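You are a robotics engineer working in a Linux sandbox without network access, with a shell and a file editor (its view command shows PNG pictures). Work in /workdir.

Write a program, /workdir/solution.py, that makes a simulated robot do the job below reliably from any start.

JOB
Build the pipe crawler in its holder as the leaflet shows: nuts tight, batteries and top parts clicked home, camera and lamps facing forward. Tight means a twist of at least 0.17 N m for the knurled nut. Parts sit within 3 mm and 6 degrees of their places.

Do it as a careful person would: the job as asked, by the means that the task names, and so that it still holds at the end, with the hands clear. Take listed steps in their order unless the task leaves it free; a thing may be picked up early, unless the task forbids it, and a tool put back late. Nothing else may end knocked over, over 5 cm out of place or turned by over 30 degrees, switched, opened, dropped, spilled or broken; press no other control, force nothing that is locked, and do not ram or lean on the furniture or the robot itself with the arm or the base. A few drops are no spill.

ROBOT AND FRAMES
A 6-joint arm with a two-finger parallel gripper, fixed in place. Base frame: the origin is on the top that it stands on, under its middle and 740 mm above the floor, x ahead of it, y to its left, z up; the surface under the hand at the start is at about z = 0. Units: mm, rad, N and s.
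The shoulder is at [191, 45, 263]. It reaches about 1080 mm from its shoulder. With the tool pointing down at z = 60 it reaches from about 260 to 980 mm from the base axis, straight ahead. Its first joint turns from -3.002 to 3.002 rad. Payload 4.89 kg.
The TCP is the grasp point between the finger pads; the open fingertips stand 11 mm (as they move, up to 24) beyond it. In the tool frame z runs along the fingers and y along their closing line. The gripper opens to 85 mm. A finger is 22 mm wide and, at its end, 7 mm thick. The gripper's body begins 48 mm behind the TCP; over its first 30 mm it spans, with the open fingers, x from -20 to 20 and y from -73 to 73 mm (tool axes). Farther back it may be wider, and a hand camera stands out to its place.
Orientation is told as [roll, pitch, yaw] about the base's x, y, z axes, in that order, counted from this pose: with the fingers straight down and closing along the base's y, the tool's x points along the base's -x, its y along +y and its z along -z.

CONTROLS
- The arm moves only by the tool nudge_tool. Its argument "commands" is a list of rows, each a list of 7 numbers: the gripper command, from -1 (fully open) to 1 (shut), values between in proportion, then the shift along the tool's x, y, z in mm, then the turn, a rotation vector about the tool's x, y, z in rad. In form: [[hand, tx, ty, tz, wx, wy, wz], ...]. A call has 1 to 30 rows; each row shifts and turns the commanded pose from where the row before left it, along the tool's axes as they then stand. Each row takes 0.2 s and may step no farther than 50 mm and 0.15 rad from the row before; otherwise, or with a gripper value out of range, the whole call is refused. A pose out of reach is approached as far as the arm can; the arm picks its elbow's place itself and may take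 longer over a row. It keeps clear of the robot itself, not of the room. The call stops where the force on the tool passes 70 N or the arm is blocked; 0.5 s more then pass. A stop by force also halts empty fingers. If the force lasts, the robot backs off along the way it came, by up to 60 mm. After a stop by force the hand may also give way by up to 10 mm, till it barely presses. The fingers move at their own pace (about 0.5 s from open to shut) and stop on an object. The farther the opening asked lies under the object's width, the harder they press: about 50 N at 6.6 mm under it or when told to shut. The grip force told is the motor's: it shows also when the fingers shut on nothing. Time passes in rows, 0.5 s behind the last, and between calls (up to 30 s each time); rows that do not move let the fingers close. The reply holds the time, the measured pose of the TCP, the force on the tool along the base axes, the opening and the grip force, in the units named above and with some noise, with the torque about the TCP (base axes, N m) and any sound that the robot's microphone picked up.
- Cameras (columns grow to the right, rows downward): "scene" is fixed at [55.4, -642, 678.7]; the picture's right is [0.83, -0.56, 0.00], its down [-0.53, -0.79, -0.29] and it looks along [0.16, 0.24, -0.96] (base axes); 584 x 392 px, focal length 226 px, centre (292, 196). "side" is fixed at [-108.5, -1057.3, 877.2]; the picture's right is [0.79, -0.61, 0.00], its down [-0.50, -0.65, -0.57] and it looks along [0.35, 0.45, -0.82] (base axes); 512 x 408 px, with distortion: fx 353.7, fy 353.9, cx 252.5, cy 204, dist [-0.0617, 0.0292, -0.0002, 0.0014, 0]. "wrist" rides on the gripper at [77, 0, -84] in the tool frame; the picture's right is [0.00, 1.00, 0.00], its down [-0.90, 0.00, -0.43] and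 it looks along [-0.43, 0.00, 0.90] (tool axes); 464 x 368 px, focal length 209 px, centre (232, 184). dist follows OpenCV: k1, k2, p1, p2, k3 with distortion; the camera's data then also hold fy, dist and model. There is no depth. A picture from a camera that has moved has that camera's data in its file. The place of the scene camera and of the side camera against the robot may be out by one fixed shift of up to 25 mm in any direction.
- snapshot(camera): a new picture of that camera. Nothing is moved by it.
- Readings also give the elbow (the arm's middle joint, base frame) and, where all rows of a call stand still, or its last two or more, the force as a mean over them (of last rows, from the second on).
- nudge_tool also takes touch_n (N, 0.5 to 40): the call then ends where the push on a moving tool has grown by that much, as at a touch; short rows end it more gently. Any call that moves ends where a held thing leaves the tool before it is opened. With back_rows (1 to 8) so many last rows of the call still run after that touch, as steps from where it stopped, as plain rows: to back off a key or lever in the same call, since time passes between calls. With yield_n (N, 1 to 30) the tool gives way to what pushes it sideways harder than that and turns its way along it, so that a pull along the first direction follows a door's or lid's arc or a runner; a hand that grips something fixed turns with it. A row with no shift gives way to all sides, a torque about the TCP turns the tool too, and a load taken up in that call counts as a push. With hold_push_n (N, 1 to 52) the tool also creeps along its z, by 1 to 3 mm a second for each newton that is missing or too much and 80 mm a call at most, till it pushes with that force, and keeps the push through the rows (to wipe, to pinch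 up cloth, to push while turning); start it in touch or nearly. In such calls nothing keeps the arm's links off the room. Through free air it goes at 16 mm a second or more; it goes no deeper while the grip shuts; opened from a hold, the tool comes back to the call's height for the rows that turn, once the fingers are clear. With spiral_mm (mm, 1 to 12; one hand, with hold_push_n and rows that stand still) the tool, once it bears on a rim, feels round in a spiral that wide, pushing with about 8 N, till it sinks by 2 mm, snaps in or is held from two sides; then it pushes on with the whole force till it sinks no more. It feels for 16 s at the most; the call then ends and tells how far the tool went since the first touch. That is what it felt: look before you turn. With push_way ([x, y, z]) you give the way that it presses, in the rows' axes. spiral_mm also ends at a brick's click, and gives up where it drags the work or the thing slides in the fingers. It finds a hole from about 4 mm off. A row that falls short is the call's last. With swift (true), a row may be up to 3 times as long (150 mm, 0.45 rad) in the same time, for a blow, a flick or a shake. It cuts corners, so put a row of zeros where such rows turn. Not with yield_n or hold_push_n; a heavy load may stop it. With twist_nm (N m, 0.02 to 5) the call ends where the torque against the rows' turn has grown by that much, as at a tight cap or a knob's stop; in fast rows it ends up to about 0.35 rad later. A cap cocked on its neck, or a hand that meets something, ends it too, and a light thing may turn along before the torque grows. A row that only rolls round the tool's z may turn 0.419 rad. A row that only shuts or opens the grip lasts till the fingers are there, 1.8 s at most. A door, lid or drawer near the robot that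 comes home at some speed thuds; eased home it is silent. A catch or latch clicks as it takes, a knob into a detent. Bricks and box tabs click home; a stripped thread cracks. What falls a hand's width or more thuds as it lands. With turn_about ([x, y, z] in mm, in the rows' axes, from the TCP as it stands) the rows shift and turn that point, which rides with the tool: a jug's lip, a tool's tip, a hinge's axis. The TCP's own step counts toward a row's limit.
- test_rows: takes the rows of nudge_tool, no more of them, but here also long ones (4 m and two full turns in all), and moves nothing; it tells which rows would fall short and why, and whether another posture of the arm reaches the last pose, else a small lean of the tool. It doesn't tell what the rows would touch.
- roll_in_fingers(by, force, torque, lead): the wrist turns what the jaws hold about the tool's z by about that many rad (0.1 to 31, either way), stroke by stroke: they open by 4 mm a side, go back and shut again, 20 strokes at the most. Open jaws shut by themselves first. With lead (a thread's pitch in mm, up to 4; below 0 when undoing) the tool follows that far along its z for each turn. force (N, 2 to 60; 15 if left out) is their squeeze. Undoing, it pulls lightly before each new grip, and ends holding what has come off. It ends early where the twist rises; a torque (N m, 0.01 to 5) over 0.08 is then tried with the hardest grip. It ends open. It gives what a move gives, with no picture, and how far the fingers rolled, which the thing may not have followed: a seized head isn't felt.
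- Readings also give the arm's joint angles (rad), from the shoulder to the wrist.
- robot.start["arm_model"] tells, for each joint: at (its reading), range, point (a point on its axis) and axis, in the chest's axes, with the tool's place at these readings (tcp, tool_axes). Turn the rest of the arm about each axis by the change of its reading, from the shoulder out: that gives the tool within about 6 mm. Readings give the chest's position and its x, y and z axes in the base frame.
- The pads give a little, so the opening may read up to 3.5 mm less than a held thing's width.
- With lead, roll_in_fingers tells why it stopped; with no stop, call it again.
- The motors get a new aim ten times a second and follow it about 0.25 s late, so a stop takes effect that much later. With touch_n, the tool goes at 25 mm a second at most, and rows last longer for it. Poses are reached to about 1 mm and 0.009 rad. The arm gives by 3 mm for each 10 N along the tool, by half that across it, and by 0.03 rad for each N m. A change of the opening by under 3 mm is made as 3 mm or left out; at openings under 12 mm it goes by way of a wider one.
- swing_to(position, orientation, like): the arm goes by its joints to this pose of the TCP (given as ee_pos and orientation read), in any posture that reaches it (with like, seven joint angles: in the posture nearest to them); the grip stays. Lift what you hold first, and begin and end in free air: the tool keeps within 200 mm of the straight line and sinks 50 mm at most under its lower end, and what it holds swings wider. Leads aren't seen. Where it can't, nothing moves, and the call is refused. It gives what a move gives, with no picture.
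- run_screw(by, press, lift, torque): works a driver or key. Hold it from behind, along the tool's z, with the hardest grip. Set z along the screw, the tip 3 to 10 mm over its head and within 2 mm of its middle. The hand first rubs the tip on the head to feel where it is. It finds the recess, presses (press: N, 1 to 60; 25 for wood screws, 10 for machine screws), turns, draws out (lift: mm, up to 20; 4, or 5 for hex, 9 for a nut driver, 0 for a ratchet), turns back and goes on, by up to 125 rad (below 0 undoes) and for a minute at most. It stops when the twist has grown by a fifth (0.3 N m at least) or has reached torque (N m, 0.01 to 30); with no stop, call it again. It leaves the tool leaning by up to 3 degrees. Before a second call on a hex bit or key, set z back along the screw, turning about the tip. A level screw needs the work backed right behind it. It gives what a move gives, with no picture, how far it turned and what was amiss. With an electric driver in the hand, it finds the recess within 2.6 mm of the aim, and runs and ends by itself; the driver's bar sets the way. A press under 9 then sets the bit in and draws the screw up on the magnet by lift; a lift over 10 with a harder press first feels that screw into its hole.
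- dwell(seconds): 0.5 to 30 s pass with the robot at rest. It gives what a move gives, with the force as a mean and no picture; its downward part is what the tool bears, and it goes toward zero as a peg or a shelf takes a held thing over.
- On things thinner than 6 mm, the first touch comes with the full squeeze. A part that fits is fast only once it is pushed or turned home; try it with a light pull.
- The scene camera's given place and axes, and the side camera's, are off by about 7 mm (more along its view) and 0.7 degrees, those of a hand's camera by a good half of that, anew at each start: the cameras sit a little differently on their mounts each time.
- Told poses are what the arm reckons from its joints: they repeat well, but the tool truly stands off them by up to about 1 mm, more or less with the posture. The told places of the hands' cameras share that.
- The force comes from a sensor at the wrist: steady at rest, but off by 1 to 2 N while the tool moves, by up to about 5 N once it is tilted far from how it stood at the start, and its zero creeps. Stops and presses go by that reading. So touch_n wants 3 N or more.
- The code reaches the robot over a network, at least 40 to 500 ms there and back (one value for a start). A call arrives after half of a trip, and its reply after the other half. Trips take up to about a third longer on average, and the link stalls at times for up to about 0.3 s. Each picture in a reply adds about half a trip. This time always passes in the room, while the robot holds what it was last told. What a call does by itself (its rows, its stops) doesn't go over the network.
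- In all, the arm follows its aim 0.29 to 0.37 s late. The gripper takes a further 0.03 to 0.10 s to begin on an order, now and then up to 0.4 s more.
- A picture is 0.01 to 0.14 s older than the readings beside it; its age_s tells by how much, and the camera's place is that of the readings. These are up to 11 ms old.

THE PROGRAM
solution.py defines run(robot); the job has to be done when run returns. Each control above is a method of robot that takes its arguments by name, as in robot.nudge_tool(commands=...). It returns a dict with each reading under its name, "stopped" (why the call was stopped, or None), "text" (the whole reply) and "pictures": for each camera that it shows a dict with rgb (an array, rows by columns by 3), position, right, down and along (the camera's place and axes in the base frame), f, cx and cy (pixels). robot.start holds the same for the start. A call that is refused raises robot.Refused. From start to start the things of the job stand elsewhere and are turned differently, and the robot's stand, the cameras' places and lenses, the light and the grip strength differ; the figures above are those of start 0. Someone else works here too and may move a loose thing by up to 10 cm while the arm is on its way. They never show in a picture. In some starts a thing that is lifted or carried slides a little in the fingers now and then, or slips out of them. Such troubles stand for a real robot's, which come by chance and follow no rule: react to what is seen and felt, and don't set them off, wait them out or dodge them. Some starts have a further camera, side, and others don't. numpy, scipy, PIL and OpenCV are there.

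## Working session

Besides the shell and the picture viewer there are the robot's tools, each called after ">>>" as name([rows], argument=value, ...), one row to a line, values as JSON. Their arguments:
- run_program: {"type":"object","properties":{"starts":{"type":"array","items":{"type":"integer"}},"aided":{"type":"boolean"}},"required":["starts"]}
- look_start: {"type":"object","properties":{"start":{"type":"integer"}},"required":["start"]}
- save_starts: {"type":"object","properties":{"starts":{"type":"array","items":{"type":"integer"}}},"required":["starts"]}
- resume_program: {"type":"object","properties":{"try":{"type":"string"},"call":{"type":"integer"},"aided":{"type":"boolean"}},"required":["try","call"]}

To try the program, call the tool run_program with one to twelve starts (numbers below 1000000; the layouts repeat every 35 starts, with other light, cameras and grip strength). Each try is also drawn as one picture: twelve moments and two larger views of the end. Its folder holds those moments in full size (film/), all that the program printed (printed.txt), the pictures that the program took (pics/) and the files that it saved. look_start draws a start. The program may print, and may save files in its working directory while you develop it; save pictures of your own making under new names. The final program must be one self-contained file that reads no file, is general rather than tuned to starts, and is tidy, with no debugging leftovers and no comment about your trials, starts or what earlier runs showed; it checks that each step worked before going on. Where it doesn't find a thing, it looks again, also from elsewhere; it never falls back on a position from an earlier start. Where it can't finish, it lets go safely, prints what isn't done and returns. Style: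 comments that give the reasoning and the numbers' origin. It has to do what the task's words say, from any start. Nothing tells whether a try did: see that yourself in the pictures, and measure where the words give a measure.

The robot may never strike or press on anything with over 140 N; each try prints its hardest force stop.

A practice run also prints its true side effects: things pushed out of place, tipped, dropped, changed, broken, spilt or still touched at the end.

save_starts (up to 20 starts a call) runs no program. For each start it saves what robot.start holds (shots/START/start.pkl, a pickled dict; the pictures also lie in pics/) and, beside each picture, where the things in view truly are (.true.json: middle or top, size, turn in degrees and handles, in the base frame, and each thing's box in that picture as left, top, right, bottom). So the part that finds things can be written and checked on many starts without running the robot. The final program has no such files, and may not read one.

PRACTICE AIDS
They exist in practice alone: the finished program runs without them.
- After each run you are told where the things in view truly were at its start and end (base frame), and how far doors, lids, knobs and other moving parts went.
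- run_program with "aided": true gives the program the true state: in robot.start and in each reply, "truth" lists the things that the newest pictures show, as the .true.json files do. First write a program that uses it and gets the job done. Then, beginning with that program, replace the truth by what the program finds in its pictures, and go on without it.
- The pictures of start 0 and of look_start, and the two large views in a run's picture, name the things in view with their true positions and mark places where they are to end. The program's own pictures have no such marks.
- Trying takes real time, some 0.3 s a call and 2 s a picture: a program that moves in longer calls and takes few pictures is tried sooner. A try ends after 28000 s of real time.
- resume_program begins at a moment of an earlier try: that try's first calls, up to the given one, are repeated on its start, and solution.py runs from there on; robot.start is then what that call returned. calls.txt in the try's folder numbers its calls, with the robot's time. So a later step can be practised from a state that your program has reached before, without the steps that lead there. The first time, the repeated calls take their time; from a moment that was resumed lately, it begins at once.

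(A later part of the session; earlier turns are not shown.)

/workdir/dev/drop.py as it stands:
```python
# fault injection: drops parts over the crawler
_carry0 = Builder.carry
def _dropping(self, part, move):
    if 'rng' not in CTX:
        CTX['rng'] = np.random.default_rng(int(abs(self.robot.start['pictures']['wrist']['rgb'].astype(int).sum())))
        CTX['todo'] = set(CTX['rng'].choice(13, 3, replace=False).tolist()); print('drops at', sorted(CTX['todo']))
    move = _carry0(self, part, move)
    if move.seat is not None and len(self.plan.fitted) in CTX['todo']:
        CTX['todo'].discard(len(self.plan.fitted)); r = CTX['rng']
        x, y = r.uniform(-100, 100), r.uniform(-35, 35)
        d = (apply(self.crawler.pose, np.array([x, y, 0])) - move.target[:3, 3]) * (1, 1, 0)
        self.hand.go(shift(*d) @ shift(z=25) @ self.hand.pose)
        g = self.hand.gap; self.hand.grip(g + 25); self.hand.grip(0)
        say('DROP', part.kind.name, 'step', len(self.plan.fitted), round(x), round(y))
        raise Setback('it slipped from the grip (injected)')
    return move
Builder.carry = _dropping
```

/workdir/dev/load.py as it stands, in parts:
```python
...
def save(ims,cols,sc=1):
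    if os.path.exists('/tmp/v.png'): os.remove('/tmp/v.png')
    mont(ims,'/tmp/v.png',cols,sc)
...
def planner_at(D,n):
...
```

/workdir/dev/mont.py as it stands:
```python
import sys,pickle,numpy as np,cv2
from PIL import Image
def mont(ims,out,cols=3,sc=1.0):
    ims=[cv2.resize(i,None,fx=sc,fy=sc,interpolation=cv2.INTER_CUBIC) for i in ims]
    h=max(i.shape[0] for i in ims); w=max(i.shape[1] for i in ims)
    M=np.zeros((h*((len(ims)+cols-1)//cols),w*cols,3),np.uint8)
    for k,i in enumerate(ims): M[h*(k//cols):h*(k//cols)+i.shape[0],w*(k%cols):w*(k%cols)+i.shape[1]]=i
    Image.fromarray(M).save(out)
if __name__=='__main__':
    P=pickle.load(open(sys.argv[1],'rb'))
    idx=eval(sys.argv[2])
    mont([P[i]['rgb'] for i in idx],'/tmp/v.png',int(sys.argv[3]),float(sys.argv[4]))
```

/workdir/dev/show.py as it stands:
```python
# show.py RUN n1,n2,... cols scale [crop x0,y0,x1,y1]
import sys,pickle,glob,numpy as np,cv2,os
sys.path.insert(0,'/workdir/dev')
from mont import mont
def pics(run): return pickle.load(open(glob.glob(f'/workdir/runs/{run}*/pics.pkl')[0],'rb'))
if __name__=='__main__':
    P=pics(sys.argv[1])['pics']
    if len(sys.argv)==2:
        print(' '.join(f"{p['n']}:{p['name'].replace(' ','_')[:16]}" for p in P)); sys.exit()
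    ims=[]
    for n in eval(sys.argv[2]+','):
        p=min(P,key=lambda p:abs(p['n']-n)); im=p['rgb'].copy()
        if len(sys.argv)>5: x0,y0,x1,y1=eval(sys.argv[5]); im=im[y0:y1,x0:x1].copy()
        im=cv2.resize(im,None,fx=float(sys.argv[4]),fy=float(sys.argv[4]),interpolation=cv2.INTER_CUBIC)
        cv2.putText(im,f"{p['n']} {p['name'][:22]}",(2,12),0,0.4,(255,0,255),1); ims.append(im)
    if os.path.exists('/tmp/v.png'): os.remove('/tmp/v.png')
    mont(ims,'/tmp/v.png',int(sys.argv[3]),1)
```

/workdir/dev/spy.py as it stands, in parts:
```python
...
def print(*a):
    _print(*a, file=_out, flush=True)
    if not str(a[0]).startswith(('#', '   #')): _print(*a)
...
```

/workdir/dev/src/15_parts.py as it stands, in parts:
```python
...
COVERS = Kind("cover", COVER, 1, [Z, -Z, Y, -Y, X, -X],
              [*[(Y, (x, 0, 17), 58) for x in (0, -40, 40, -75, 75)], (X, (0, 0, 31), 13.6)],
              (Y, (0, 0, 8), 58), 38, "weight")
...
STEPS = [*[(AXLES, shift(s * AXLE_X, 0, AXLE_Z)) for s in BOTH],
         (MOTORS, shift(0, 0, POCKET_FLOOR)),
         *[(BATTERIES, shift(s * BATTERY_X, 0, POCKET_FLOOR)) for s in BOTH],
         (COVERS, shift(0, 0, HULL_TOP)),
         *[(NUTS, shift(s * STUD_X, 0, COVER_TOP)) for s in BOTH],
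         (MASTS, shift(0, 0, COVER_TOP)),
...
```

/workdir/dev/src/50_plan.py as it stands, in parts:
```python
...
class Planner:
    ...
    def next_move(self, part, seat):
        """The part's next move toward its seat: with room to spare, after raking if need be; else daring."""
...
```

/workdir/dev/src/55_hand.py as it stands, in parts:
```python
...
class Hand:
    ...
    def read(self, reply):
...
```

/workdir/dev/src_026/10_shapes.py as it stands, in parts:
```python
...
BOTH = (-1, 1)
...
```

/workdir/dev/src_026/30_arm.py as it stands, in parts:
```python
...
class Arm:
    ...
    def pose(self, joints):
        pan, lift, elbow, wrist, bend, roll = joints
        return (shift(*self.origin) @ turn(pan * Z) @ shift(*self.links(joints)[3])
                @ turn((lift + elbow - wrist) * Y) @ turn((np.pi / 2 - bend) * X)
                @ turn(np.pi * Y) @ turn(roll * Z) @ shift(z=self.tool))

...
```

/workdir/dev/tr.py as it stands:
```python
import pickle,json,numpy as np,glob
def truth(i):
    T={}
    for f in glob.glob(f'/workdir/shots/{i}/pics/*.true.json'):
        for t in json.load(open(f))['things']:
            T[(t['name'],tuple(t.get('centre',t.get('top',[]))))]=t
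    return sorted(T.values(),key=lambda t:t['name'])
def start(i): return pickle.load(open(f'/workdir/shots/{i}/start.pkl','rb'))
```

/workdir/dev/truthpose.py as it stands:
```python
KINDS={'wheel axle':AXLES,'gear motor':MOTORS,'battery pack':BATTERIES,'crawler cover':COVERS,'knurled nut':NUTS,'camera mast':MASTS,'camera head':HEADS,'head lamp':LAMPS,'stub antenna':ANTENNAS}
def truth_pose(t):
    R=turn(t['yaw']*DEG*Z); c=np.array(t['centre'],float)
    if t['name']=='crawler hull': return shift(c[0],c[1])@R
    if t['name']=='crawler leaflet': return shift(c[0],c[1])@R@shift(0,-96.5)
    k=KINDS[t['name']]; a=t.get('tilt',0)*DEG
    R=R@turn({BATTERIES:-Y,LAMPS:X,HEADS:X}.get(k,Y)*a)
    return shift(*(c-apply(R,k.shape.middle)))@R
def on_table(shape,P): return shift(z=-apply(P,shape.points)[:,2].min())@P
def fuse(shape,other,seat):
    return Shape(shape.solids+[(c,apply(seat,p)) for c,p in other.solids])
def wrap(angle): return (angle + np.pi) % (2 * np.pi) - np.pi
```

>>> run_program(starts=[382,383,384,385,386,387,388,389,390,391,392,393], aided=true)

```text
start 382: the program ran to its end; ended at 1278 s after 386 calls; force stops 0; side effects: none; picture: runs/029_start382/film.png
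truly, at the start (base frame, mm): wheel axle middle [368.0, -219.0, 33.0], turned 159.0 degrees; wheel axle middle [363.0, -9.0, 33.0], turned -30.0 degrees; gear motor middle [523.0, -31.0, 19.0], turned -61.0 degrees; crawler cover middle [904.0, -312.0, 18.0], turned -40.0 degrees; battery pack middle [478.0, -342.0, 12.0], turned -171.0 degrees; knurled nut middle [495.0, -462.0, 8.0], turned 63.0 degrees; battery pack middle [600.0, -404.0, 12.0], turned 44.0 degrees; knurled nut middle [762.0, -428.0, 8.0], turned -149.0 degrees; camera mast middle [744.0, -298.0, 12.0], turned 126.0 degrees; camera head middle [837.0, -615.0, 16.0], turned -22.0 degrees; head lamp middle [580.0, -556.0, 10.0], turned 137.0 degrees; head lamp middle [756.0, -162.0, 10.0], turned -111.0 degrees; stub antenna middle [738.0, -583.0, 8.0], turned -53.0 degrees; crawler hull middle [594.0, -283.0, 52.0], turned -45.0 degrees
truly, at the end (base frame, mm): wheel axle middle [539.0, -226.0, 44.0], turned 143.0 degrees; wheel axle middle [649.0, -338.0, 38.0], turned -45.0 degrees; gear motor middle [593.0, -283.0, 46.0], turned -45.0 degrees; crawler cover middle [588.0, -192.0, 47.0], turned -39.0 degrees; battery pack middle [620.0, -309.0, 46.0], turned 136.0 degrees; knurled nut middle [495.0, -462.0, 8.0], turned 63.0 degrees; battery pack middle [567.0, -257.0, 46.0], turned -45.0 degrees; knurled nut middle [762.0, -428.0, 8.0], turned -149.0 degrees; camera mast middle [780.0, -288.0, 12.0], turned 120.0 degrees; camera head middle [837.0, -615.0, 16.0], turned -22.0 degrees; head lamp middle [580.0, -556.0, 10.0], turned 137.0 degrees; head lamp middle [809.0, -200.0, 10.0], turned -121.0 degrees; stub antenna middle [738.0, -583.0, 8.0], turned -53.0 degrees; crawler hull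 middle [593.0, -283.0, 52.0], turned -45.0 degrees; crawler leaflet middle [662.0, 94.0, 133.0], turned -43.0 degrees
drops at [0, 4, 5]
wheel axle: it slipped from the grip (injected)
battery pack: it slipped from the grip
battery pack: it slipped from the grip (injected)
cover: it slipped from the grip (injected)
giving up on the cover; not fitted: cover, knurled nut, knurled nut, camera mast, camera head, antenna, head lamp, head lamp
cpu 538 pics 129

start 383: the program ran to its end; ended at 2191 s after 696 calls; force stops 0; side effects: none; picture: runs/029_start383/film.png
truly, at the start (base frame, mm): wheel axle middle [169.0, -366.0, 33.0], turned 161.0 degrees; wheel axle middle [321.0, -474.0, 33.0], turned -159.0 degrees; gear motor middle [269.0, -209.0, 19.0], turned -161.0 degrees; crawler cover middle [786.0, -564.0, 18.0], turned 46.0 degrees; battery pack middle [432.0, -573.0, 12.0], turned 135.0 degrees; knurled nut middle [516.0, -750.0, 8.0], turned -111.0 degrees; battery pack middle [458.0, -189.0, 12.0], turned -146.0 degrees; knurled nut middle [552.0, -524.0, 8.0], turned 135.0 degrees; camera mast middle [807.0, -710.0, 12.0], turned -57.0 degrees; camera head middle [694.0, -417.0, 16.0], turned 98.0 degrees; head lamp middle [412.0, -701.0, 10.0], turned -153.0 degrees; head lamp middle [596.0, -330.0, 10.0], turned 71.0 degrees; stub antenna middle [634.0, -468.0, 8.0], turned 37.0 degrees; crawler hull middle [488.0, -389.0, 52.0], turned -45.0 degrees
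truly, at the end (base frame, mm): wheel axle middle [546.0, -443.0, 38.0], turned 135.0 degrees; wheel axle middle [432.0, -333.0, 38.0], turned -44.0 degrees; gear motor middle [488.0, -389.0, 46.0], turned 136.0 degrees; crawler cover middle [488.0, -388.0, 61.0], turned -45.0 degrees; battery pack middle [515.0, -415.0, 46.0], turned -44.0 degrees; knurled nut middle [531.0, -431.0, 78.0], turned -126.0 degrees; battery pack middle [462.0, -363.0, 46.0], turned -44.0 degrees; knurled nut middle [446.0, -347.0, 78.0], turned 67.0 degrees; camera mast middle [488.0, -388.0, 95.0], turned -134.0 degrees; camera head middle [490.0, -390.0, 131.0], turned -44.0 degrees; head lamp middle [568.0, -444.0, 85.0], turned -44.0 degrees; head lamp middle [545.0, -467.0, 85.0], turned -45.0 degrees; stub antenna middle [421.0, -322.0, 99.0], turned -45.0 degrees; crawler hull middle [488.0, -389.0, 52.0], turned -44.0 degrees; crawler leaflet middle [551.0, -35.0, 133.0], turned -47.0 degrees
drops at [4, 8, 9]
battery pack: it slipped from the grip (injected)
battery pack: it slipped from the grip
battery pack: it slipped from the grip
camera mast: it slipped from the grip (injected)
camera mast: it slipped from the grip
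camera mast: it does not go in
camera head: it slipped from the grip (injected)
the crawler is built
cpu 268 pics 174

start 384: the program ran to its end; ended at 1708 s after 521 calls; force stops 0; side effects: none; picture: runs/029_start384/film.png
truly, at the start (base frame, mm): wheel axle middle [499.0, -442.0, 33.0], turned -59.0 degrees; wheel axle middle [248.0, -159.0, 33.0], turned 57.0 degrees; gear motor middle [580.0, -96.0, 19.0], turned 113.0 degrees; crawler cover middle [878.0, -344.0, 18.0], turned -60.0 degrees; battery pack middle [666.0, -145.0, 12.0], turned 25.0 degrees; knurled nut middle [708.0, -658.0, 8.0], turned 31.0 degrees; battery pack middle [419.0, -16.0, 12.0], turned 136.0 degrees; knurled nut middle [685.0, -249.0, 8.0], turned -96.0 degrees; camera mast middle [748.0, -382.0, 12.0], turned -70.0 degrees; camera head middle [700.0, -465.0, 16.0], turned -139.0 degrees; head lamp middle [792.0, -556.0, 10.0], turned 171.0 degrees; head lamp middle [614.0, -441.0, 10.0], turned 96.0 degrees; stub antenna middle [869.0, -652.0, 8.0], turned -19.0 degrees; crawler leaflet middle [719.0, 11.0, 133.0], turned -42.0 degrees
truly, at the end (base frame, mm): wheel axle middle [503.0, -190.0, 38.0], turned -45.0 degrees; wheel axle middle [615.0, -301.0, 38.0], turned 135.0 degrees; gear motor middle [559.0, -247.0, 46.0], turned 135.0 degrees; crawler cover middle [560.0, -247.0, 61.0], turned -45.0 degrees; battery pack middle [533.0, -220.0, 46.0], turned -45.0 degrees; knurled nut middle [601.0, -289.0, 78.0], turned 20.0 degrees; battery pack middle [585.0, -273.0, 46.0], turned 135.0 degrees; knurled nut middle [516.0, -204.0, 78.0], turned -93.0 degrees; camera mast middle [560.0, -247.0, 95.0], turned -45.0 degrees; camera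 head middle [562.0, -249.0, 131.0], turned -46.0 degrees; head lamp middle [638.0, -304.0, 85.0], turned -46.0 degrees; head lamp middle [616.0, -326.0, 85.0], turned -45.0 degrees; stub antenna middle [494.0, -180.0, 99.0], turned -45.0 degrees; crawler hull middle [559.0, -247.0, 52.0], turned -45.0 degrees; crawler leaflet middle [719.0, 11.0, 133.0], turned -42.0 degrees
drops at [5, 6, 10]
battery pack: it slipped from the grip
cover: it slipped from the grip (injected)
knurled nut: it slipped from the grip (injected)
camera mast: it slipped from the grip
camera mast: it slipped from the grip
camera head: it slipped from the grip
antenna: it slipped from the grip (injected)
the crawler is built
cpu 208 pics 130

start 385: the program ran to its end; ended at 6505 s after 1479 calls; force stops 0; side effects: pc lamp0 on the floor; picture: runs/029_start385/film.png
truly, at the start (base frame, mm): wheel axle middle [282.0, -315.0, 33.0], turned -26.0 degrees; wheel axle middle [280.0, -129.0, 33.0], turned -43.0 degrees; gear motor middle [404.0, -204.0, 19.0], turned -112.0 degrees; crawler cover middle [442.0, -757.0, 18.0], turned 70.0 degrees; battery pack middle [162.0, -249.0, 12.0], turned 12.0 degrees; knurled nut middle [256.0, -716.0, 8.0], turned -70.0 degrees; battery pack middle [398.0, -365.0, 12.0], turned -35.0 degrees; knurled nut middle [206.0, -747.0, 8.0], turned 58.0 degrees; camera mast middle [296.0, -809.0, 12.0], turned -97.0 degrees; camera head middle [186.0, -633.0, 16.0], turned 47.0 degrees; head lamp middle [391.0, -500.0, 10.0], turned -178.0 degrees; head lamp middle [376.0, -590.0, 10.0], turned 89.0 degrees; stub antenna middle [80.0, -965.0, 8.0], turned 138.0 degrees
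truly, at the end (base frame, mm): wheel axle middle [273.0, -442.0, 38.0], turned -90.0 degrees; wheel axle middle [269.0, -599.0, 38.0], turned -90.0 degrees; gear motor middle [271.0, -521.0, 46.0], turned -90.0 degrees; crawler cover middle [271.0, -520.0, 61.0], turned -90.0 degrees; battery pack middle [270.0, -558.0, 46.0], turned 90.0 degrees; knurled nut middle [270.0, -461.0, 78.0], turned -134.0 degrees; battery pack middle [270.0, -484.0, 46.0], turned -90.0 degrees; knurled nut middle [270.0, -581.0, 78.0], turned 43.0 degrees; camera mast middle [271.0, -520.0, 95.0], turned -90.0 degrees; camera head middle [271.0, -522.0, 131.0], turned -90.0 degrees; head lamp middle [-514.0, 644.0, -730.0], turned 140.0 degrees; head lamp middle [255.0, -616.0, 85.0], turned -91.0 degrees; stub antenna middle [271.0, -426.0, 99.0], turned -89.0 degrees; crawler hull middle [270.0, -521.0, 52.0], turned -90.0 degrees; crawler leaflet middle [565.0, -300.0, 133.0], turned -88.0 degrees
drops at [1, 10, 12]
wheel axle: it slipped from the grip (injected)
antenna: it slipped from the grip (injected)
head lamp: the fingers missed it
head lamp: it slipped from the grip (injected)
giving up on the head lamp; not fitted: head lamp
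cpu 4762 pics 581

start 386: the program ran to its end; ended at 1708 s after 484 calls; force stops 0; side effects: none; picture: runs/029_start386/film.png
truly, at the start (base frame, mm): wheel axle middle [473.0, -435.0, 33.0], turned -21.0 degrees; wheel axle middle [454.0, -98.0, 33.0], turned 135.0 degrees; gear motor middle [488.0, -10.0, 19.0], turned -33.0 degrees; crawler cover middle [625.0, -534.0, 18.0], turned -139.0 degrees; battery pack middle [315.0, -80.0, 12.0], turned 158.0 degrees; knurled nut middle [726.0, -529.0, 8.0], turned -65.0 degrees; battery pack middle [473.0, -284.0, 12.0], turned -24.0 degrees; knurled nut middle [759.0, -575.0, 8.0], turned 49.0 degrees; camera mast middle [893.0, -544.0, 12.0], turned -94.0 degrees; camera head middle [778.0, -394.0, 16.0], turned -47.0 degrees; head lamp middle [709.0, -224.0, 10.0], turned -178.0 degrees; head lamp middle [762.0, -669.0, 10.0], turned 75.0 degrees; stub antenna middle [888.0, -271.0, 8.0], turned 154.0 degrees; crawler hull middle [594.0, -283.0, 52.0], turned -45.0 degrees
truly, at the end (base frame, mm): wheel axle middle [649.0, -340.0, 38.0], turned -46.0 degrees; wheel axle middle [539.0, -226.0, 38.0], turned 135.0 degrees; gear motor middle [594.0, -283.0, 46.0], turned -46.0 degrees; crawler cover middle [595.0, -283.0, 61.0], turned -46.0 degrees; battery pack middle [620.0, -309.0, 46.0], turned 134.0 degrees; knurled nut middle [552.0, -240.0, 78.0], turned -77.0 degrees; battery pack middle [568.0, -256.0, 46.0], turned -46.0 degrees; knurled nut middle [636.0, -326.0, 78.0], turned 33.0 degrees; camera mast middle [595.0, -283.0, 95.0], turned -46.0 degrees; camera head middle [597.0, -285.0, 131.0], turned -46.0 degrees; head lamp middle [650.0, -363.0, 85.0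], turned -46.0 degrees; head lamp middle [673.0, -341.0, 85.0], turned -46.0 degrees; stub antenna middle [529.0, -216.0, 99.0], turned -44.0 degrees; crawler hull middle [594.0, -283.0, 52.0], turned -46.0 degrees; crawler leaflet middle [648.0, 35.0, 133.0], turned -45.0 degrees
drops at [5, 6, 9]
battery pack: it slipped from the grip
cover: it slipped from the grip (injected)
knurled nut: it slipped from the grip (injected)
camera head: it slipped from the grip (injected)
the crawler is built
cpu 160 pics 113

start 387: the program ran to its end; ended at 1767 s after 577 calls; force stops 0; side effects: none; picture: runs/029_start387/film.png
truly, at the start (base frame, mm): wheel axle middle [398.0, -18.0, 33.0], turned -37.0 degrees; wheel axle middle [241.0, -120.0, 33.0], turned -20.0 degrees; gear motor middle [563.0, -128.0, 19.0], turned -83.0 degrees; crawler cover middle [847.0, 42.0, 18.0], turned 89.0 degrees; battery pack middle [430.0, -205.0, 12.0], turned -33.0 degrees; knurled nut middle [560.0, 56.0, 8.0], turned 48.0 degrees; battery pack middle [469.0, 103.0, 12.0], turned -69.0 degrees; knurled nut middle [516.0, -255.0, 8.0], turned 159.0 degrees; camera mast middle [995.0, 2.0, 12.0], turned 42.0 degrees; camera head middle [884.0, -289.0, 16.0], turned -28.0 degrees; head lamp middle [945.0, -134.0, 10.0], turned -102.0 degrees; head lamp middle [696.0, -144.0, 10.0], turned -9.0 degrees; stub antenna middle [789.0, -269.0, 8.0], turned 55.0 degrees; crawler hull middle [620.0, -30.0, 52.0], turned 0.0 degrees
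truly, at the end (base frame, mm): wheel axle middle [541.0, -31.0, 38.0], turned 0.0 degrees; wheel axle middle [700.0, -29.0, 38.0], turned 0.0 degrees; gear motor middle [620.0, -30.0, 46.0], turned -180.0 degrees; crawler cover middle [620.0, -30.0, 61.0], turned 0.0 degrees; battery pack middle [657.0, -30.0, 46.0], turned -180.0 degrees; knurled nut middle [560.0, -30.0, 78.0], turned 7.0 degrees; battery pack middle [583.0, -30.0, 46.0], turned 0.0 degrees; knurled nut middle [680.0, -30.0, 78.0], turned -169.0 degrees; camera mast middle [620.0, -30.0, 95.0], turned -90.0 degrees; camera head middle [622.0, -30.0, 131.0], turned 0.0 degrees; head lamp middle [716.0, -14.0, 85.0], turned 0.0 degrees; head lamp middle [716.0, -46.0, 85.0], turned 0.0 degrees; stub antenna middle [526.0, -30.0, 99.0], turned -90.0 degrees; crawler hull middle [620.0, -30.0, 52.0], turned 0.0 degrees; crawler leaflet middle [387.0, 264.0, 133.0], turned -1.0 degrees
drops at [5, 7, 10]
gear motor: it slipped from the grip
battery pack: it slipped from the grip
cover: it slipped from the grip (injected)
knurled nut: it slipped from the grip (injected)
knurled nut: it slipped from the grip
camera head: it slipped from the grip
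antenna: it slipped from the grip (injected)
antenna: it slipped from the grip
antenna: it slipped from the grip
the crawler is built
cpu 168 pics 145

start 388: the program ran to its end; ended at 1549 s after 469 calls; force stops 1, the hardest at 70 N; side effects: none; picture: runs/029_start388/film.png
truly, at the start (base frame, mm): wheel axle middle [617.0, -94.0, 33.0], turned -112.0 degrees; wheel axle middle [350.0, 40.0, 33.0], turned -144.0 degrees; gear motor middle [488.0, 129.0, 19.0], turned 90.0 degrees; crawler cover middle [716.0, -397.0, 18.0], turned -140.0 degrees; battery pack middle [257.0, -57.0, 12.0], turned -25.0 degrees; knurled nut middle [418.0, -125.0, 8.0], turned 115.0 degrees; battery pack middle [353.0, 153.0, 12.0], turned 3.0 degrees; knurled nut middle [524.0, -567.0, 8.0], turned 5.0 degrees; camera mast middle [385.0, -238.0, 12.0], turned -25.0 degrees; camera head middle [796.0, -484.0, 16.0], turned 89.0 degrees; head lamp middle [889.0, -188.0, 10.0], turned -79.0 degrees; head lamp middle [504.0, -313.0, 10.0], turned 57.0 degrees; stub antenna middle [475.0, -264.0, 8.0], turned 15.0 degrees; crawler leaflet middle [633.0, 186.0, 133.0], turned -45.0 degrees; crawler hull middle [559.0, -177.0, 52.0], turned -45.0 degrees
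truly, at the end (base frame, mm): wheel axle middle [505.0, -119.0, 38.0], turned -46.0 degrees; wheel axle middle [615.0, -232.0, 38.0], turned 134.0 degrees; gear motor middle [559.0, -176.0, 46.0], turned 134.0 degrees; crawler cover middle [559.0, -176.0, 61.0], turned -46.0 degrees; battery pack middle [533.0, -150.0, 46.0], turned -46.0 degrees; knurled nut middle [517.0, -133.0, 78.0], turned -6.0 degrees; battery pack middle [584.0, -203.0, 46.0], turned -46.0 degrees; knurled nut middle [600.0, -220.0, 78.0], turned 5.0 degrees; camera mast middle [559.0, -176.0, 95.0], turned 134.0 degrees; camera head middle [560.0, -178.0, 131.0], turned -46.0 degrees; head lamp middle [637.0, -234.0, 85.0], turned -44.0 degrees; head lamp middle [614.0, -256.0, 85.0], turned -45.0 degrees; stub antenna middle [493.0, -109.0, 99.0], turned 134.0 degrees; crawler hull middle [559.0, -177.0, 52.0], turned -46.0 degrees; crawler leaflet middle [633.0, 186.0, 133.0], turned -45.0 degrees
drops at [3, 4, 12]
battery pack: it slipped from the grip (injected)
battery pack: it slipped from the grip (injected)
head lamp: it slipped from the grip (injected)
the crawler is built
cpu 132 pics 107

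start 389: the program ran to its end; ended at 1601 s after 481 calls; force stops 0; side effects: none; picture: runs/029_start389/film.png
truly, at the start (base frame, mm): wheel axle middle [314.0, -294.0, 33.0], turned -121.0 degrees; wheel axle middle [322.0, -142.0, 33.0], turned -54.0 degrees; gear motor middle [530.0, -11.0, 19.0], turned -4.0 degrees; crawler cover middle [958.0, -329.0, 18.0], turned -78.0 degrees; battery pack middle [479.0, -129.0, 12.0], turned 149.0 degrees; knurled nut middle [431.0, -241.0, 8.0], turned -43.0 degrees; battery pack middle [464.0, -442.0, 12.0], turned 58.0 degrees; knurled nut middle [495.0, -331.0, 8.0], turned 20.0 degrees; camera mast middle [723.0, -688.0, 12.0], turned -6.0 degrees; camera head middle [690.0, -217.0, 16.0], turned 129.0 degrees; head lamp middle [728.0, -301.0, 10.0], turned 144.0 degrees; head lamp middle [785.0, -410.0, 10.0], turned -171.0 degrees; stub antenna middle [542.0, -522.0, 8.0], turned 134.0 degrees; crawler hull middle [594.0, -283.0, 52.0], turned -45.0 degrees
truly, at the end (base frame, mm): wheel axle middle [649.0, -338.0, 38.0], turned -45.0 degrees; wheel axle middle [538.0, -226.0, 38.0], turned 135.0 degrees; gear motor middle [593.0, -282.0, 46.0], turned -45.0 degrees; crawler cover middle [593.0, -282.0, 61.0], turned -46.0 degrees; battery pack middle [568.0, -256.0, 46.0], turned 134.0 degrees; knurled nut middle [636.0, -325.0, 78.0], turned -43.0 degrees; battery pack middle [620.0, -309.0, 46.0], turned -45.0 degrees; knurled nut middle [551.0, -240.0, 78.0], turned 6.0 degrees; camera mast middle [593.0, -282.0, 95.0], turned -46.0 degrees; camera head middle [594.0, -284.0, 131.0], turned -46.0 degrees; head lamp middle [648.0, -362.0, 85.0], turned -46.0 degrees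; head lamp middle [671.0, -340.0, 85.0], turned -46.0 degrees; stub antenna middle [527.0, -215.0, 99.0], turned -47.0 degrees; crawler hull middle [594.0, -282.0, 52.0], turned -45.0 degrees; crawler leaflet middle [716.0, 24.0, 133.0], turned -48.0 degrees
wheel axle: something is in the way
drops at [0, 2, 5]
wheel axle: it slipped from the grip (injected)
gear motor: it slipped from the grip (injected)
cover: it slipped from the grip (injected)
the crawler is built
cpu 184 pics 113

start 390: the program ran to its end; ended at 1544 s after 452 calls; force stops 0; side effects: none; picture: runs/029_start390/film.png
truly, at the start (base frame, mm): wheel axle middle [465.0, -288.0, 33.0], turned -81.0 degrees; wheel axle middle [418.0, -146.0, 33.0], turned 42.0 degrees; gear motor middle [644.0, -72.0, 19.0], turned 55.0 degrees; crawler cover middle [992.0, -387.0, 18.0], turned 35.0 degrees; battery pack middle [527.0, -52.0, 12.0], turned -3.0 degrees; knurled nut middle [838.0, -223.0, 8.0], turned -8.0 degrees; battery pack middle [383.0, 20.0, 12.0], turned -28.0 degrees; knurled nut middle [732.0, -195.0, 8.0], turned 56.0 degrees; camera mast middle [789.0, -348.0, 12.0], turned 95.0 degrees; camera head middle [698.0, -568.0, 16.0], turned -42.0 degrees; head lamp middle [650.0, -491.0, 10.0], turned 39.0 degrees; head lamp middle [919.0, -545.0, 10.0], turned 36.0 degrees; stub antenna middle [692.0, -422.0, 8.0], turned -158.0 degrees; crawler leaflet middle [702.0, 79.0, 133.0], turned -46.0 degrees; crawler hull middle [629.0, -247.0, 52.0], turned -45.0 degrees
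truly, at the end (base frame, mm): wheel axle middle [574.0, -192.0, 38.0], turned -45.0 degrees; wheel axle middle [686.0, -302.0, 38.0], turned -45.0 degrees; gear motor middle [630.0, -247.0, 46.0], turned 135.0 degrees; crawler cover middle [630.0, -246.0, 61.0], turned -45.0 degrees; battery pack middle [604.0, -221.0, 46.0], turned 136.0 degrees; knurled nut middle [673.0, -290.0, 78.0], turned -11.0 degrees; battery pack middle [657.0, -273.0, 46.0], turned 135.0 degrees; knurled nut middle [588.0, -205.0, 78.0], turned 34.0 degrees; camera mast middle [630.0, -246.0, 95.0], turned 135.0 degrees; camera head middle [217.0, -10.0, 20.0], turned -17.0 degrees; head lamp middle [650.0, -491.0, 10.0], turned 39.0 degrees; head lamp middle [919.0, -545.0, 10.0], turned 36.0 degrees; stub antenna middle [692.0, -422.0, 8.0], turned -158.0 degrees; crawler hull middle [630.0, -247.0, 52.0], turned -45.0 degrees; crawler leaflet middle [702.0, 79.0, 133.0], turned -46.0 degrees
drops at [8, 9, 12]
wheel axle: it is not in its seat
battery pack: it slipped from the grip
camera mast: it slipped from the grip (injected)
camera head: it slipped from the grip
camera head: it slipped from the grip
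camera head: it slipped from the grip (injected)
the camera head is nowhere to be seen; not fitted: camera head, antenna, head lamp, head lamp
cpu 141 pics 126

start 391: the program ran to its end; ended at 2014 s after 617 calls; force stops 0; side effects: none; picture: runs/029_start391/film.png
truly, at the start (base frame, mm): wheel axle middle [299.0, -480.0, 33.0], turned -69.0 degrees; wheel axle middle [74.0, -272.0, 33.0], turned -58.0 degrees; gear motor middle [498.0, -301.0, 19.0], turned 21.0 degrees; crawler cover middle [620.0, -577.0, 18.0], turned 143.0 degrees; battery pack middle [240.0, -330.0, 12.0], turned 140.0 degrees; knurled nut middle [520.0, -361.0, 8.0], turned 136.0 degrees; battery pack middle [320.0, -123.0, 12.0], turned -88.0 degrees; knurled nut middle [552.0, -424.0, 8.0], turned -80.0 degrees; camera mast middle [543.0, -660.0, 12.0], turned -103.0 degrees; camera head middle [610.0, -827.0, 16.0], turned -97.0 degrees; head lamp middle [437.0, -584.0, 10.0], turned -49.0 degrees; head lamp middle [620.0, -373.0, 10.0], turned 128.0 degrees; stub antenna middle [760.0, -385.0, 8.0], turned 17.0 degrees; crawler hull middle [417.0, -389.0, 52.0], turned -45.0 degrees
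truly, at the end (base frame, mm): wheel axle middle [361.0, -333.0, 38.0], turned 137.0 degrees; wheel axle middle [475.0, -443.0, 38.0], turned -44.0 degrees; gear motor middle [418.0, -388.0, 46.0], turned -44.0 degrees; crawler cover middle [417.0, -388.0, 61.0], turned -43.0 degrees; battery pack middle [391.0, -363.0, 46.0], turned -44.0 degrees; knurled nut middle [374.0, -347.0, 78.0], turned -126.0 degrees; battery pack middle [444.0, -414.0, 46.0], turned -44.0 degrees; knurled nut middle [460.0, -430.0, 78.0], turned 146.0 degrees; camera mast middle [417.0, -388.0, 95.0], turned -133.0 degrees; camera head middle [419.0, -390.0, 131.0], turned -43.0 degrees; head lamp middle [476.0, -465.0, 85.0], turned -43.0 degrees; head lamp middle [497.0, -442.0, 85.0], turned -43.0 degrees; stub antenna middle [348.0, -323.0, 99.0], turned -43.0 degrees; crawler hull middle [417.0, -389.0, 52.0], turned -44.0 degrees; crawler leaflet middle [576.0, -124.0, 133.0], turned -43.0 degrees
drops at [0, 6, 9]
wheel axle: it slipped from the grip (injected)
knurled nut: it slipped from the grip (injected)
knurled nut: it slipped from the grip
camera mast: it slipped from the grip
camera mast: it slipped from the grip
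camera mast: it slipped from the grip
camera head: it slipped from the grip (injected)
the crawler is built
cpu 289 pics 153

start 392: the program ran to its end; ended at 2106 s after 591 calls; force stops 0; side effects: none; picture: runs/029_start392/film.png
truly, at the start (base frame, mm): wheel axle middle [614.0, -383.0, 33.0], turned 173.0 degrees; wheel axle middle [458.0, -331.0, 33.0], turned 25.0 degrees; gear motor middle [413.0, -47.0, 19.0], turned 118.0 degrees; crawler cover middle [853.0, -351.0, 18.0], turned -46.0 degrees; battery pack middle [471.0, 8.0, 12.0], turned -142.0 degrees; knurled nut middle [931.0, -189.0, 8.0], turned 90.0 degrees; battery pack middle [411.0, 72.0, 12.0], turned 34.0 degrees; knurled nut middle [724.0, -145.0, 8.0], turned 69.0 degrees; camera mast middle [922.0, -543.0, 12.0], turned -2.0 degrees; camera head middle [760.0, -424.0, 16.0], turned 130.0 degrees; head lamp middle [805.0, -98.0, 10.0], turned 44.0 degrees; head lamp middle [752.0, -210.0, 10.0], turned -140.0 degrees; stub antenna middle [834.0, -671.0, 8.0], turned 41.0 degrees; crawler hull middle [594.0, -212.0, 52.0], turned -45.0 degrees
truly, at the end (base frame, mm): wheel axle middle [653.0, -266.0, 38.0], turned 136.0 degrees; wheel axle middle [538.0, -158.0, 38.0], turned -44.0 degrees; gear motor middle [595.0, -212.0, 46.0], turned 136.0 degrees; crawler cover middle [594.0, -213.0, 61.0], turned -44.0 degrees; battery pack middle [568.0, -187.0, 46.0], turned 136.0 degrees; knurled nut middle [637.0, -254.0, 78.0], turned -128.0 degrees; battery pack middle [621.0, -238.0, 46.0], turned -44.0 degrees; knurled nut middle [551.0, -171.0, 78.0], turned 42.0 degrees; camera mast middle [594.0, -213.0, 95.0], turned -44.0 degrees; camera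 head middle [596.0, -214.0, 131.0], turned -44.0 degrees; head lamp middle [674.0, -268.0, 85.0], turned -45.0 degrees; head lamp middle [652.0, -291.0, 85.0], turned -44.0 degrees; stub antenna middle [527.0, -147.0, 99.0], turned -44.0 degrees; crawler hull middle [594.0, -212.0, 52.0], turned -44.0 degrees; crawler leaflet middle [613.0, 175.0, 133.0], turned -48.0 degrees
drops at [2, 3, 7]
gear motor: it slipped from the grip (injected)
gear motor: it slipped from the grip
battery pack: it slipped from the grip
battery pack: it slipped from the grip (injected)
knurled nut: it slipped from the grip (injected)
knurled nut: it slipped from the grip
camera head: the fingers missed it
the crawler is built
cpu 192 pics 143

start 393: the program ran to its end; ended at 1987 s after 572 calls; force stops 0; side effects: none; picture: runs/029_start393/film.png
truly, at the start (base frame, mm): wheel axle middle [479.0, -145.0, 33.0], turned 91.0 degrees; wheel axle middle [278.0, -31.0, 33.0], turned -162.0 degrees; gear motor middle [450.0, -30.0, 19.0], turned 159.0 degrees; crawler cover middle [1003.0, 36.0, 18.0], turned -155.0 degrees; battery pack middle [728.0, 67.0, 12.0], turned -131.0 degrees; knurled nut middle [830.0, 162.0, 8.0], turned 34.0 degrees; battery pack middle [563.0, -273.0, 12.0], turned -133.0 degrees; knurled nut middle [952.0, -227.0, 8.0], turned -5.0 degrees; camera mast middle [682.0, -124.0, 12.0], turned 5.0 degrees; camera head middle [529.0, 60.0, 16.0], turned 100.0 degrees; head lamp middle [757.0, -118.0, 10.0], turned -149.0 degrees; head lamp middle [718.0, -243.0, 10.0], turned 52.0 degrees; stub antenna middle [662.0, -186.0, 8.0], turned -4.0 degrees; crawler leaflet middle [502.0, 223.0, 133.0], turned -2.0 degrees; crawler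 hull middle [620.0, -30.0, 52.0], turned 0.0 degrees
truly, at the end (base frame, mm): wheel axle middle [541.0, -31.0, 38.0], turned -180.0 degrees; wheel axle middle [699.0, -30.0, 38.0], turned -179.0 degrees; gear motor middle [620.0, -29.0, 46.0], turned 180.0 degrees; crawler cover middle [620.0, -30.0, 61.0], turned 0.0 degrees; battery pack middle [584.0, -30.0, 46.0], turned 0.0 degrees; knurled nut middle [561.0, -30.0, 78.0], turned -18.0 degrees; battery pack middle [658.0, -29.0, 46.0], turned 0.0 degrees; knurled nut middle [681.0, -29.0, 78.0], turned -3.0 degrees; camera mast middle [620.0, -30.0, 95.0], turned -90.0 degrees; camera head middle [622.0, -30.0, 131.0], turned 1.0 degrees; head lamp middle [716.0, -45.0, 85.0], turned 0.0 degrees; head lamp middle [715.0, -13.0, 85.0], turned -1.0 degrees; stub antenna middle [526.0, -31.0, 99.0], turned 1.0 degrees; crawler hull middle [621.0, -30.0, 52.0], turned 0.0 degrees; crawler leaflet middle [502.0, 223.0, 133.0], turned -2.0 degrees
drops at [0, 2, 8]
wheel axle: it slipped from the grip (injected)
gear motor: it slipped from the grip (injected)
battery pack: the fingers missed it
camera mast: it slipped from the grip (injected)
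the crawler is built
cpu 353 pics 150
```

```bash
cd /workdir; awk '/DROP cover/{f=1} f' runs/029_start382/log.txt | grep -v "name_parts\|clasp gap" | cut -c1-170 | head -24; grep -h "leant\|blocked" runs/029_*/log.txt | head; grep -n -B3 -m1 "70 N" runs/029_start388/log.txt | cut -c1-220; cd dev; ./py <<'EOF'
exec(open('load.py').read())
D=pickle.load(open('/workdir/runs/029_start382/pics.pkl','rb'))
ps=[p for p in D['pics'] if 'study cover' in p['name']][:3]
save([p['rgb'] for p in ps],3,1)
EOF
```

```text
#243 t=594 DROP cover step 5 -61 34
cover: it slipped from the grip (injected)
#245 t=597 recover 
#256 t=624 study cover [ 572. -190.   72.] [0.44, 0.84, 0.84] err [-0.9  0.2  0.5] 97deg tilt 75/75 z 47 cpu 16
#256 t=624 find cover err [-0.9  0.2  0.5] 97deg tilt 75/75 z 47 [ 587. -192.   47.] cpu 21
#258 t=655 locate head lamp [0.81, 0.81] True err [-0.6 -0.2  0. ] 2deg tilt 90/90 z 10 
#261 t=664 take move  gap 24.1 of 24  r 728  
#263 t=665 carry  err [-0.5  0.5  0.3] 1deg tilt 90/90 z 95 
#269 t=694 locate camera mast [0.62, 0.61] True err [-0.4 -0.1 -0.2] 0deg tilt 101/101 z 12 
#272 t=703 take move  gap 28.1 of 27.6  r 766  
#274 t=704 carry  err [-0.7 -0.5  0.4] 2deg tilt 101/100 z 95 
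#289 t=757 study cover [ 614. -222.   57.] [0.39, 0.5, 0.84, 0.84] err [-0.8 -0.3  0.3] 97deg tilt 75/75 z 47 cpu 22
#289 t=757 find cover err [-0.8 -0.3  0.3] 97deg tilt 75/75 z 47 [ 587. -192.   47.] cpu 26
#299 t=810 study cover [ 614. -223.   57.] [0.45, 0.4, 0.83, 0.83, 0.83] err [-5.5 -5.3 -1.3] 119deg tilt 105/75 z 47 !! cpu 35
#299 t=810 find cover err [-5.5 -5.3 -1.3] 119deg tilt 105/75 z 47 !! [ 583. -197.   46.] cpu 39
#309 t=862 study cover [ 567. -184.   72.] [0.4, 0.84, 0.85] err [-0.7  0.2  0.1] 98deg tilt 75/75 z 47 cpu 15
#309 t=862 find cover err [-0.7  0.2  0.1] 98deg tilt 75/75 z 47 [ 587. -192.   47.] cpu 19
#320 t=915 study cover [ 571. -193.   72.] [0.44, 0.41, 0.82, 0.83] err [-0.8  0.2  0.5] 97deg tilt 75/75 z 47 cpu 20
#320 t=915 find cover err [-0.8  0.2  0.5] 97deg tilt 75/75 z 47 [ 587. -192.   47.] cpu 24
#331 t=971 study cover [ 614. -222.   57.] [0.43, 0.49, 0.83, 0.83, 0.83] err [-5.2 -5.4 -1.4] 119deg tilt 105/75 z 47 !! cpu 35
#331 t=971 find cover err [-5.2 -5.4 -1.4] 119deg tilt 105/75 z 47 !! [ 583. -197.   46.] cpu 39
#342 t=1028 study cover [ 581. -199.   72.] [0.41, 0.42, 0.83, 0.83] err [-0.9  0.1  0.3] 97deg tilt 75/75 z 47 cpu 20
#342 t=1028 find cover err [-0.9  0.1  0.3] 97deg tilt 75/75 z 47 [ 587. -192.   47.] cpu 24
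#353 t=1084 study cover [ 557. -179.   72.] [0.42, 0.85, 0.85] err [-0.7  0.3  0.5] 97deg tilt 75/75 z 47 cpu 16
13-#49 t=131 in_seat wheel axle 2 0.62 True [ 0.5 -0.7 -0.2] [ 0.2 -0.2  0. ] err [ 0.2  0.3 -0. ] 0deg tilt 0/0 z 38 
14-#49 t=131 check_seat wheel axle True 
15-#51 t=140 locate wheel axle [0.73, 0.73] True err [-0.3  1.8  0.2] 1deg tilt 0/0 z 33 
16:   #53 nudg {} d=[373.7   9.8  67.1] F=[0.0, -0.3, -0.4] gap=17.3 stops so far: 1, the hardest at 70 N | stopped in row 1: the force on the tool passed its limit at 70 N (the readings are from after the stop)
```

View /tmp/v.png

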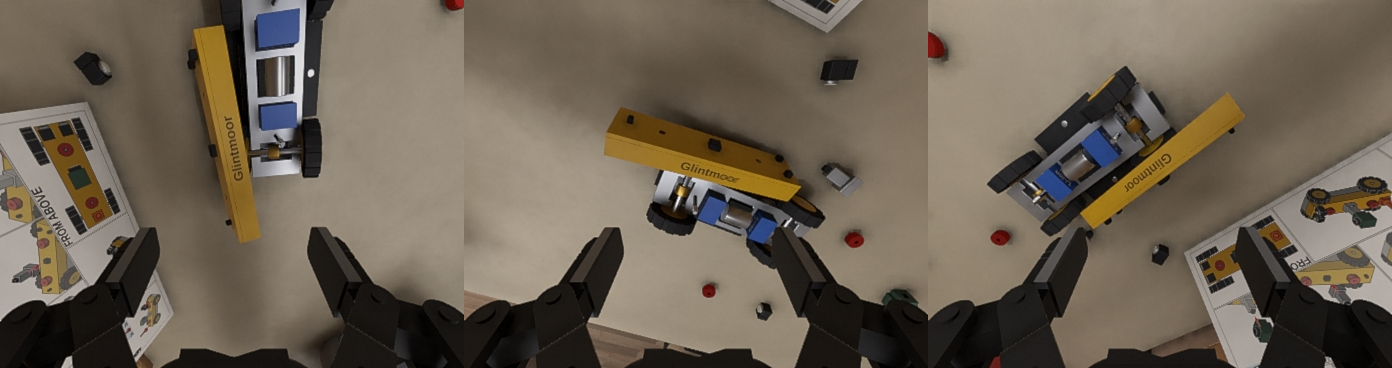

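```bash
cd /workdir; sed -n 5,26p runs/029_start388/log.txt | cut -c1-250; sed -n 50,58p runs/029_start388/calls.txt | cut -c1-200; cd dev; ./py <<'EOF'
exec(open('load.py').read())
D=pickle.load(open('/workdir/runs/029_start388/pics.pkl','rb'))
ps=[p for p in D['pics'] if 50<=p['n']<=60][:2]
for p in ps: print(p['n'],p['name'],p['ee'].round(2),[ (t['centre'],t['yaw']) for t in p['truth'] if t['name']=='wheel axle'])
save([p['rgb'] for p in ps],2,1)
EOF
```

```text
#34 t=95 locate wheel axle [0.67, 0.67] True err [-0.1  0.8  0. ] 1deg tilt 0/0 z 33 
   #36 clasp gap 16.7 lean 1 force 54.9
#37 t=104 take seat  gap 16.7 of 16  r 565  
drops at [3, 4, 12]
#39 t=107 measure_crawler [0.3 0.2 0. ] [ 0.   0.  -0.1] 
#39 t=107 carry  err [ 0.3 -0.1  1.4] 0deg tilt 0/0 z 122 
   #41 nudg {touch_: 4} d=[ 0.1 -0.1  1. ] F=[-0.1, 0.2, 0.7] gap=16.7 stopped in row 20: TOUCH
   #42 nudg {hold_p: 10} d=[ 0.1 -0.2  0.9] F=[-2.0, 0.9, 8.9] gap=16.7 
#49 t=131 in_seat wheel axle 2 0.62 True [ 0.5 -0.7 -0.2] [ 0.2 -0.2  0. ] err [ 0.2  0.3 -0. ] 0deg tilt 0/0 z 38 
#49 t=131 check_seat wheel axle True 
#51 t=140 locate wheel axle [0.73, 0.73] True err [-0.3  1.8  0.2] 1deg tilt 0/0 z 33 
   #53 nudg {} d=[373.7   9.8  67.1] F=[0.0, -0.3, -0.4] gap=17.3 stops so far: 1, the hardest at 70 N | stopped in row 1: the force on the tool passed its limit at 70 N (the readings are from after the stop)
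   #53 clasp gap 17.3 lean 0 force 55.1
#54 t=149 take seat  gap 16.7 of 16  r 293  
#56 t=153 measure_crawler [0.1 0.2 0.1] [ 0.  -0.  -0.2] 
#56 t=153 carry  err [ 0.7 -1.2  0.9] 1deg tilt 0/1 z 122 
   #58 nudg {touch_: 4} d=[ 0.1 -0.1  8.6] F=[0.5, -1.0, -1.6] gap=16.7 stops so far: 1, the hardest at 70 N | stopped in row 15: TOUCH
   #59 nudg {hold_p: 10} d=[0.5 0.1 0.7] F=[1.2, 1.0, 7.4] gap=16.7 stops so far: 1, the hardest at 70 N
#66 t=176 in_seat wheel axle 2 0.64 True [ 1.8 -1.3 -0.2] [0.4 0.1 0.2] err [-0.3 -0.7  0.2] 0deg tilt 0/0 z 38 
#66 t=176 check_seat wheel axle True 
#68 t=182 locate gear motor [0.7, 0.7] True err [ 0.9  1.1 -0.4] 0deg tilt 0/0 z 19 
   #70 clasp gap 34.0 lean 0 force 54.9
50 139.8 s nudge_tool
51 139.9 s snapshot
52 145.2 s nudge_tool
53 146.7 s nudge_tool
54 148.9 s nudge_tool
55 152.8 s nudge_tool
56 153.0 s snapshot
57 157.1 s nudge_tool
58 160.7 s nudge_tool
51 locate wheel axle [[ -0.8  -0.6  -0.  373.5]
 [ -0.6   0.8  -0.    9.5]
 [  0.   -0.   -1.  152.2]
 [  0.    0.    0.    1. ]] [([503.0, -120.0, 38.0], -45.0), ([350.0, 40.0, 33.0], -144.0)]
56 carry wheel axle [[  -0.71    0.71    0.    586.3 ]
 [   0.71    0.71    0.01 -259.7 ]
 [   0.      0.01   -1.    156.1 ]
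 [   0.      0.      0.      1.  ]] [([503.0, -120.0, 38.0], -45.0), ([614.0, -230.0, 122.0], 135.0)]
```

View /tmp/v.png

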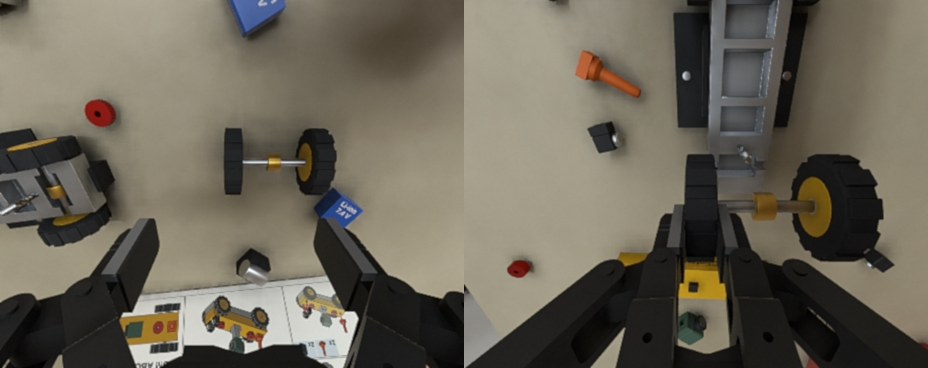

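```bash
cd /workdir/dev; ./py <<'EOF'
exec(open('load.py').read())
D=pickle.load(open('/workdir/runs/029_start382/pics.pkl','rb'))
for n in (258,269):
  P,p=planner_at(D,n); P.fitted=STEPS[:p['seated']]
  part=next(q for q in P.loose if q.kind is COVERS); print(part.pose.round(2))
  g0=list(COVERS.grips)
  for extra in ([],[(Z,(x,s*20,14),27.8) for x in (0,-60,60) for s in BOTH]):
    COVERS.grips=g0+extra; t=time.time(); m=P.next_move(part,STEPS[5][1])
    print(n,len(extra),m and (m.grasp.width,m.grasp.tool[:3,3].round(),P.daring,m.target[2,:3].round(1)),round(time.time()-t))
  COVERS.grips=g0
EOF
cd ..; python3 - <<'EOF'
# where natural slips happened, against the hull
import re,glob,pickle,numpy as np
out=[]
for f in sorted(glob.glob('runs/02[4689]*/log.txt')):
    try: D=pickle.load(open(f.replace('log.txt','pics.pkl'),'rb'))
    except Exception: continue
    H=D['pics'][-1]['crawler']
    for l in open(f):
        m=re.search(r'd=\[(.*?)\].*left the tool',l)
        if m:
            d=np.array(m[1].split(),float)
            if abs(d).max()<60: out.append('near-end'); continue
            x,y,_=(d-H[:3,3])@H[:3,:3]; out.append('over' if abs(x)<125 and abs(y)<55 else 'off')
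import collections; print(collections.Counter(out), len(glob.glob('runs/02[4689]*/log.txt')))
EOF
```

```text
[[   0.77    0.06    0.63  576.04]
 [  -0.62    0.28    0.73 -204.47]
 [  -0.13   -0.96    0.25   43.05]
 [   0.      0.      0.      1.  ]]
258 0 None 18
258 6 None 23
[[   0.77    0.06    0.63  576.04]
 [  -0.62    0.28    0.73 -204.47]
 [  -0.13   -0.96    0.25   43.05]
 [   0.      0.      0.      1.  ]]
269 0 None 17
269 6 None 21
Counter({'off': 46, 'over': 2, 'near-end': 1}) 40
```

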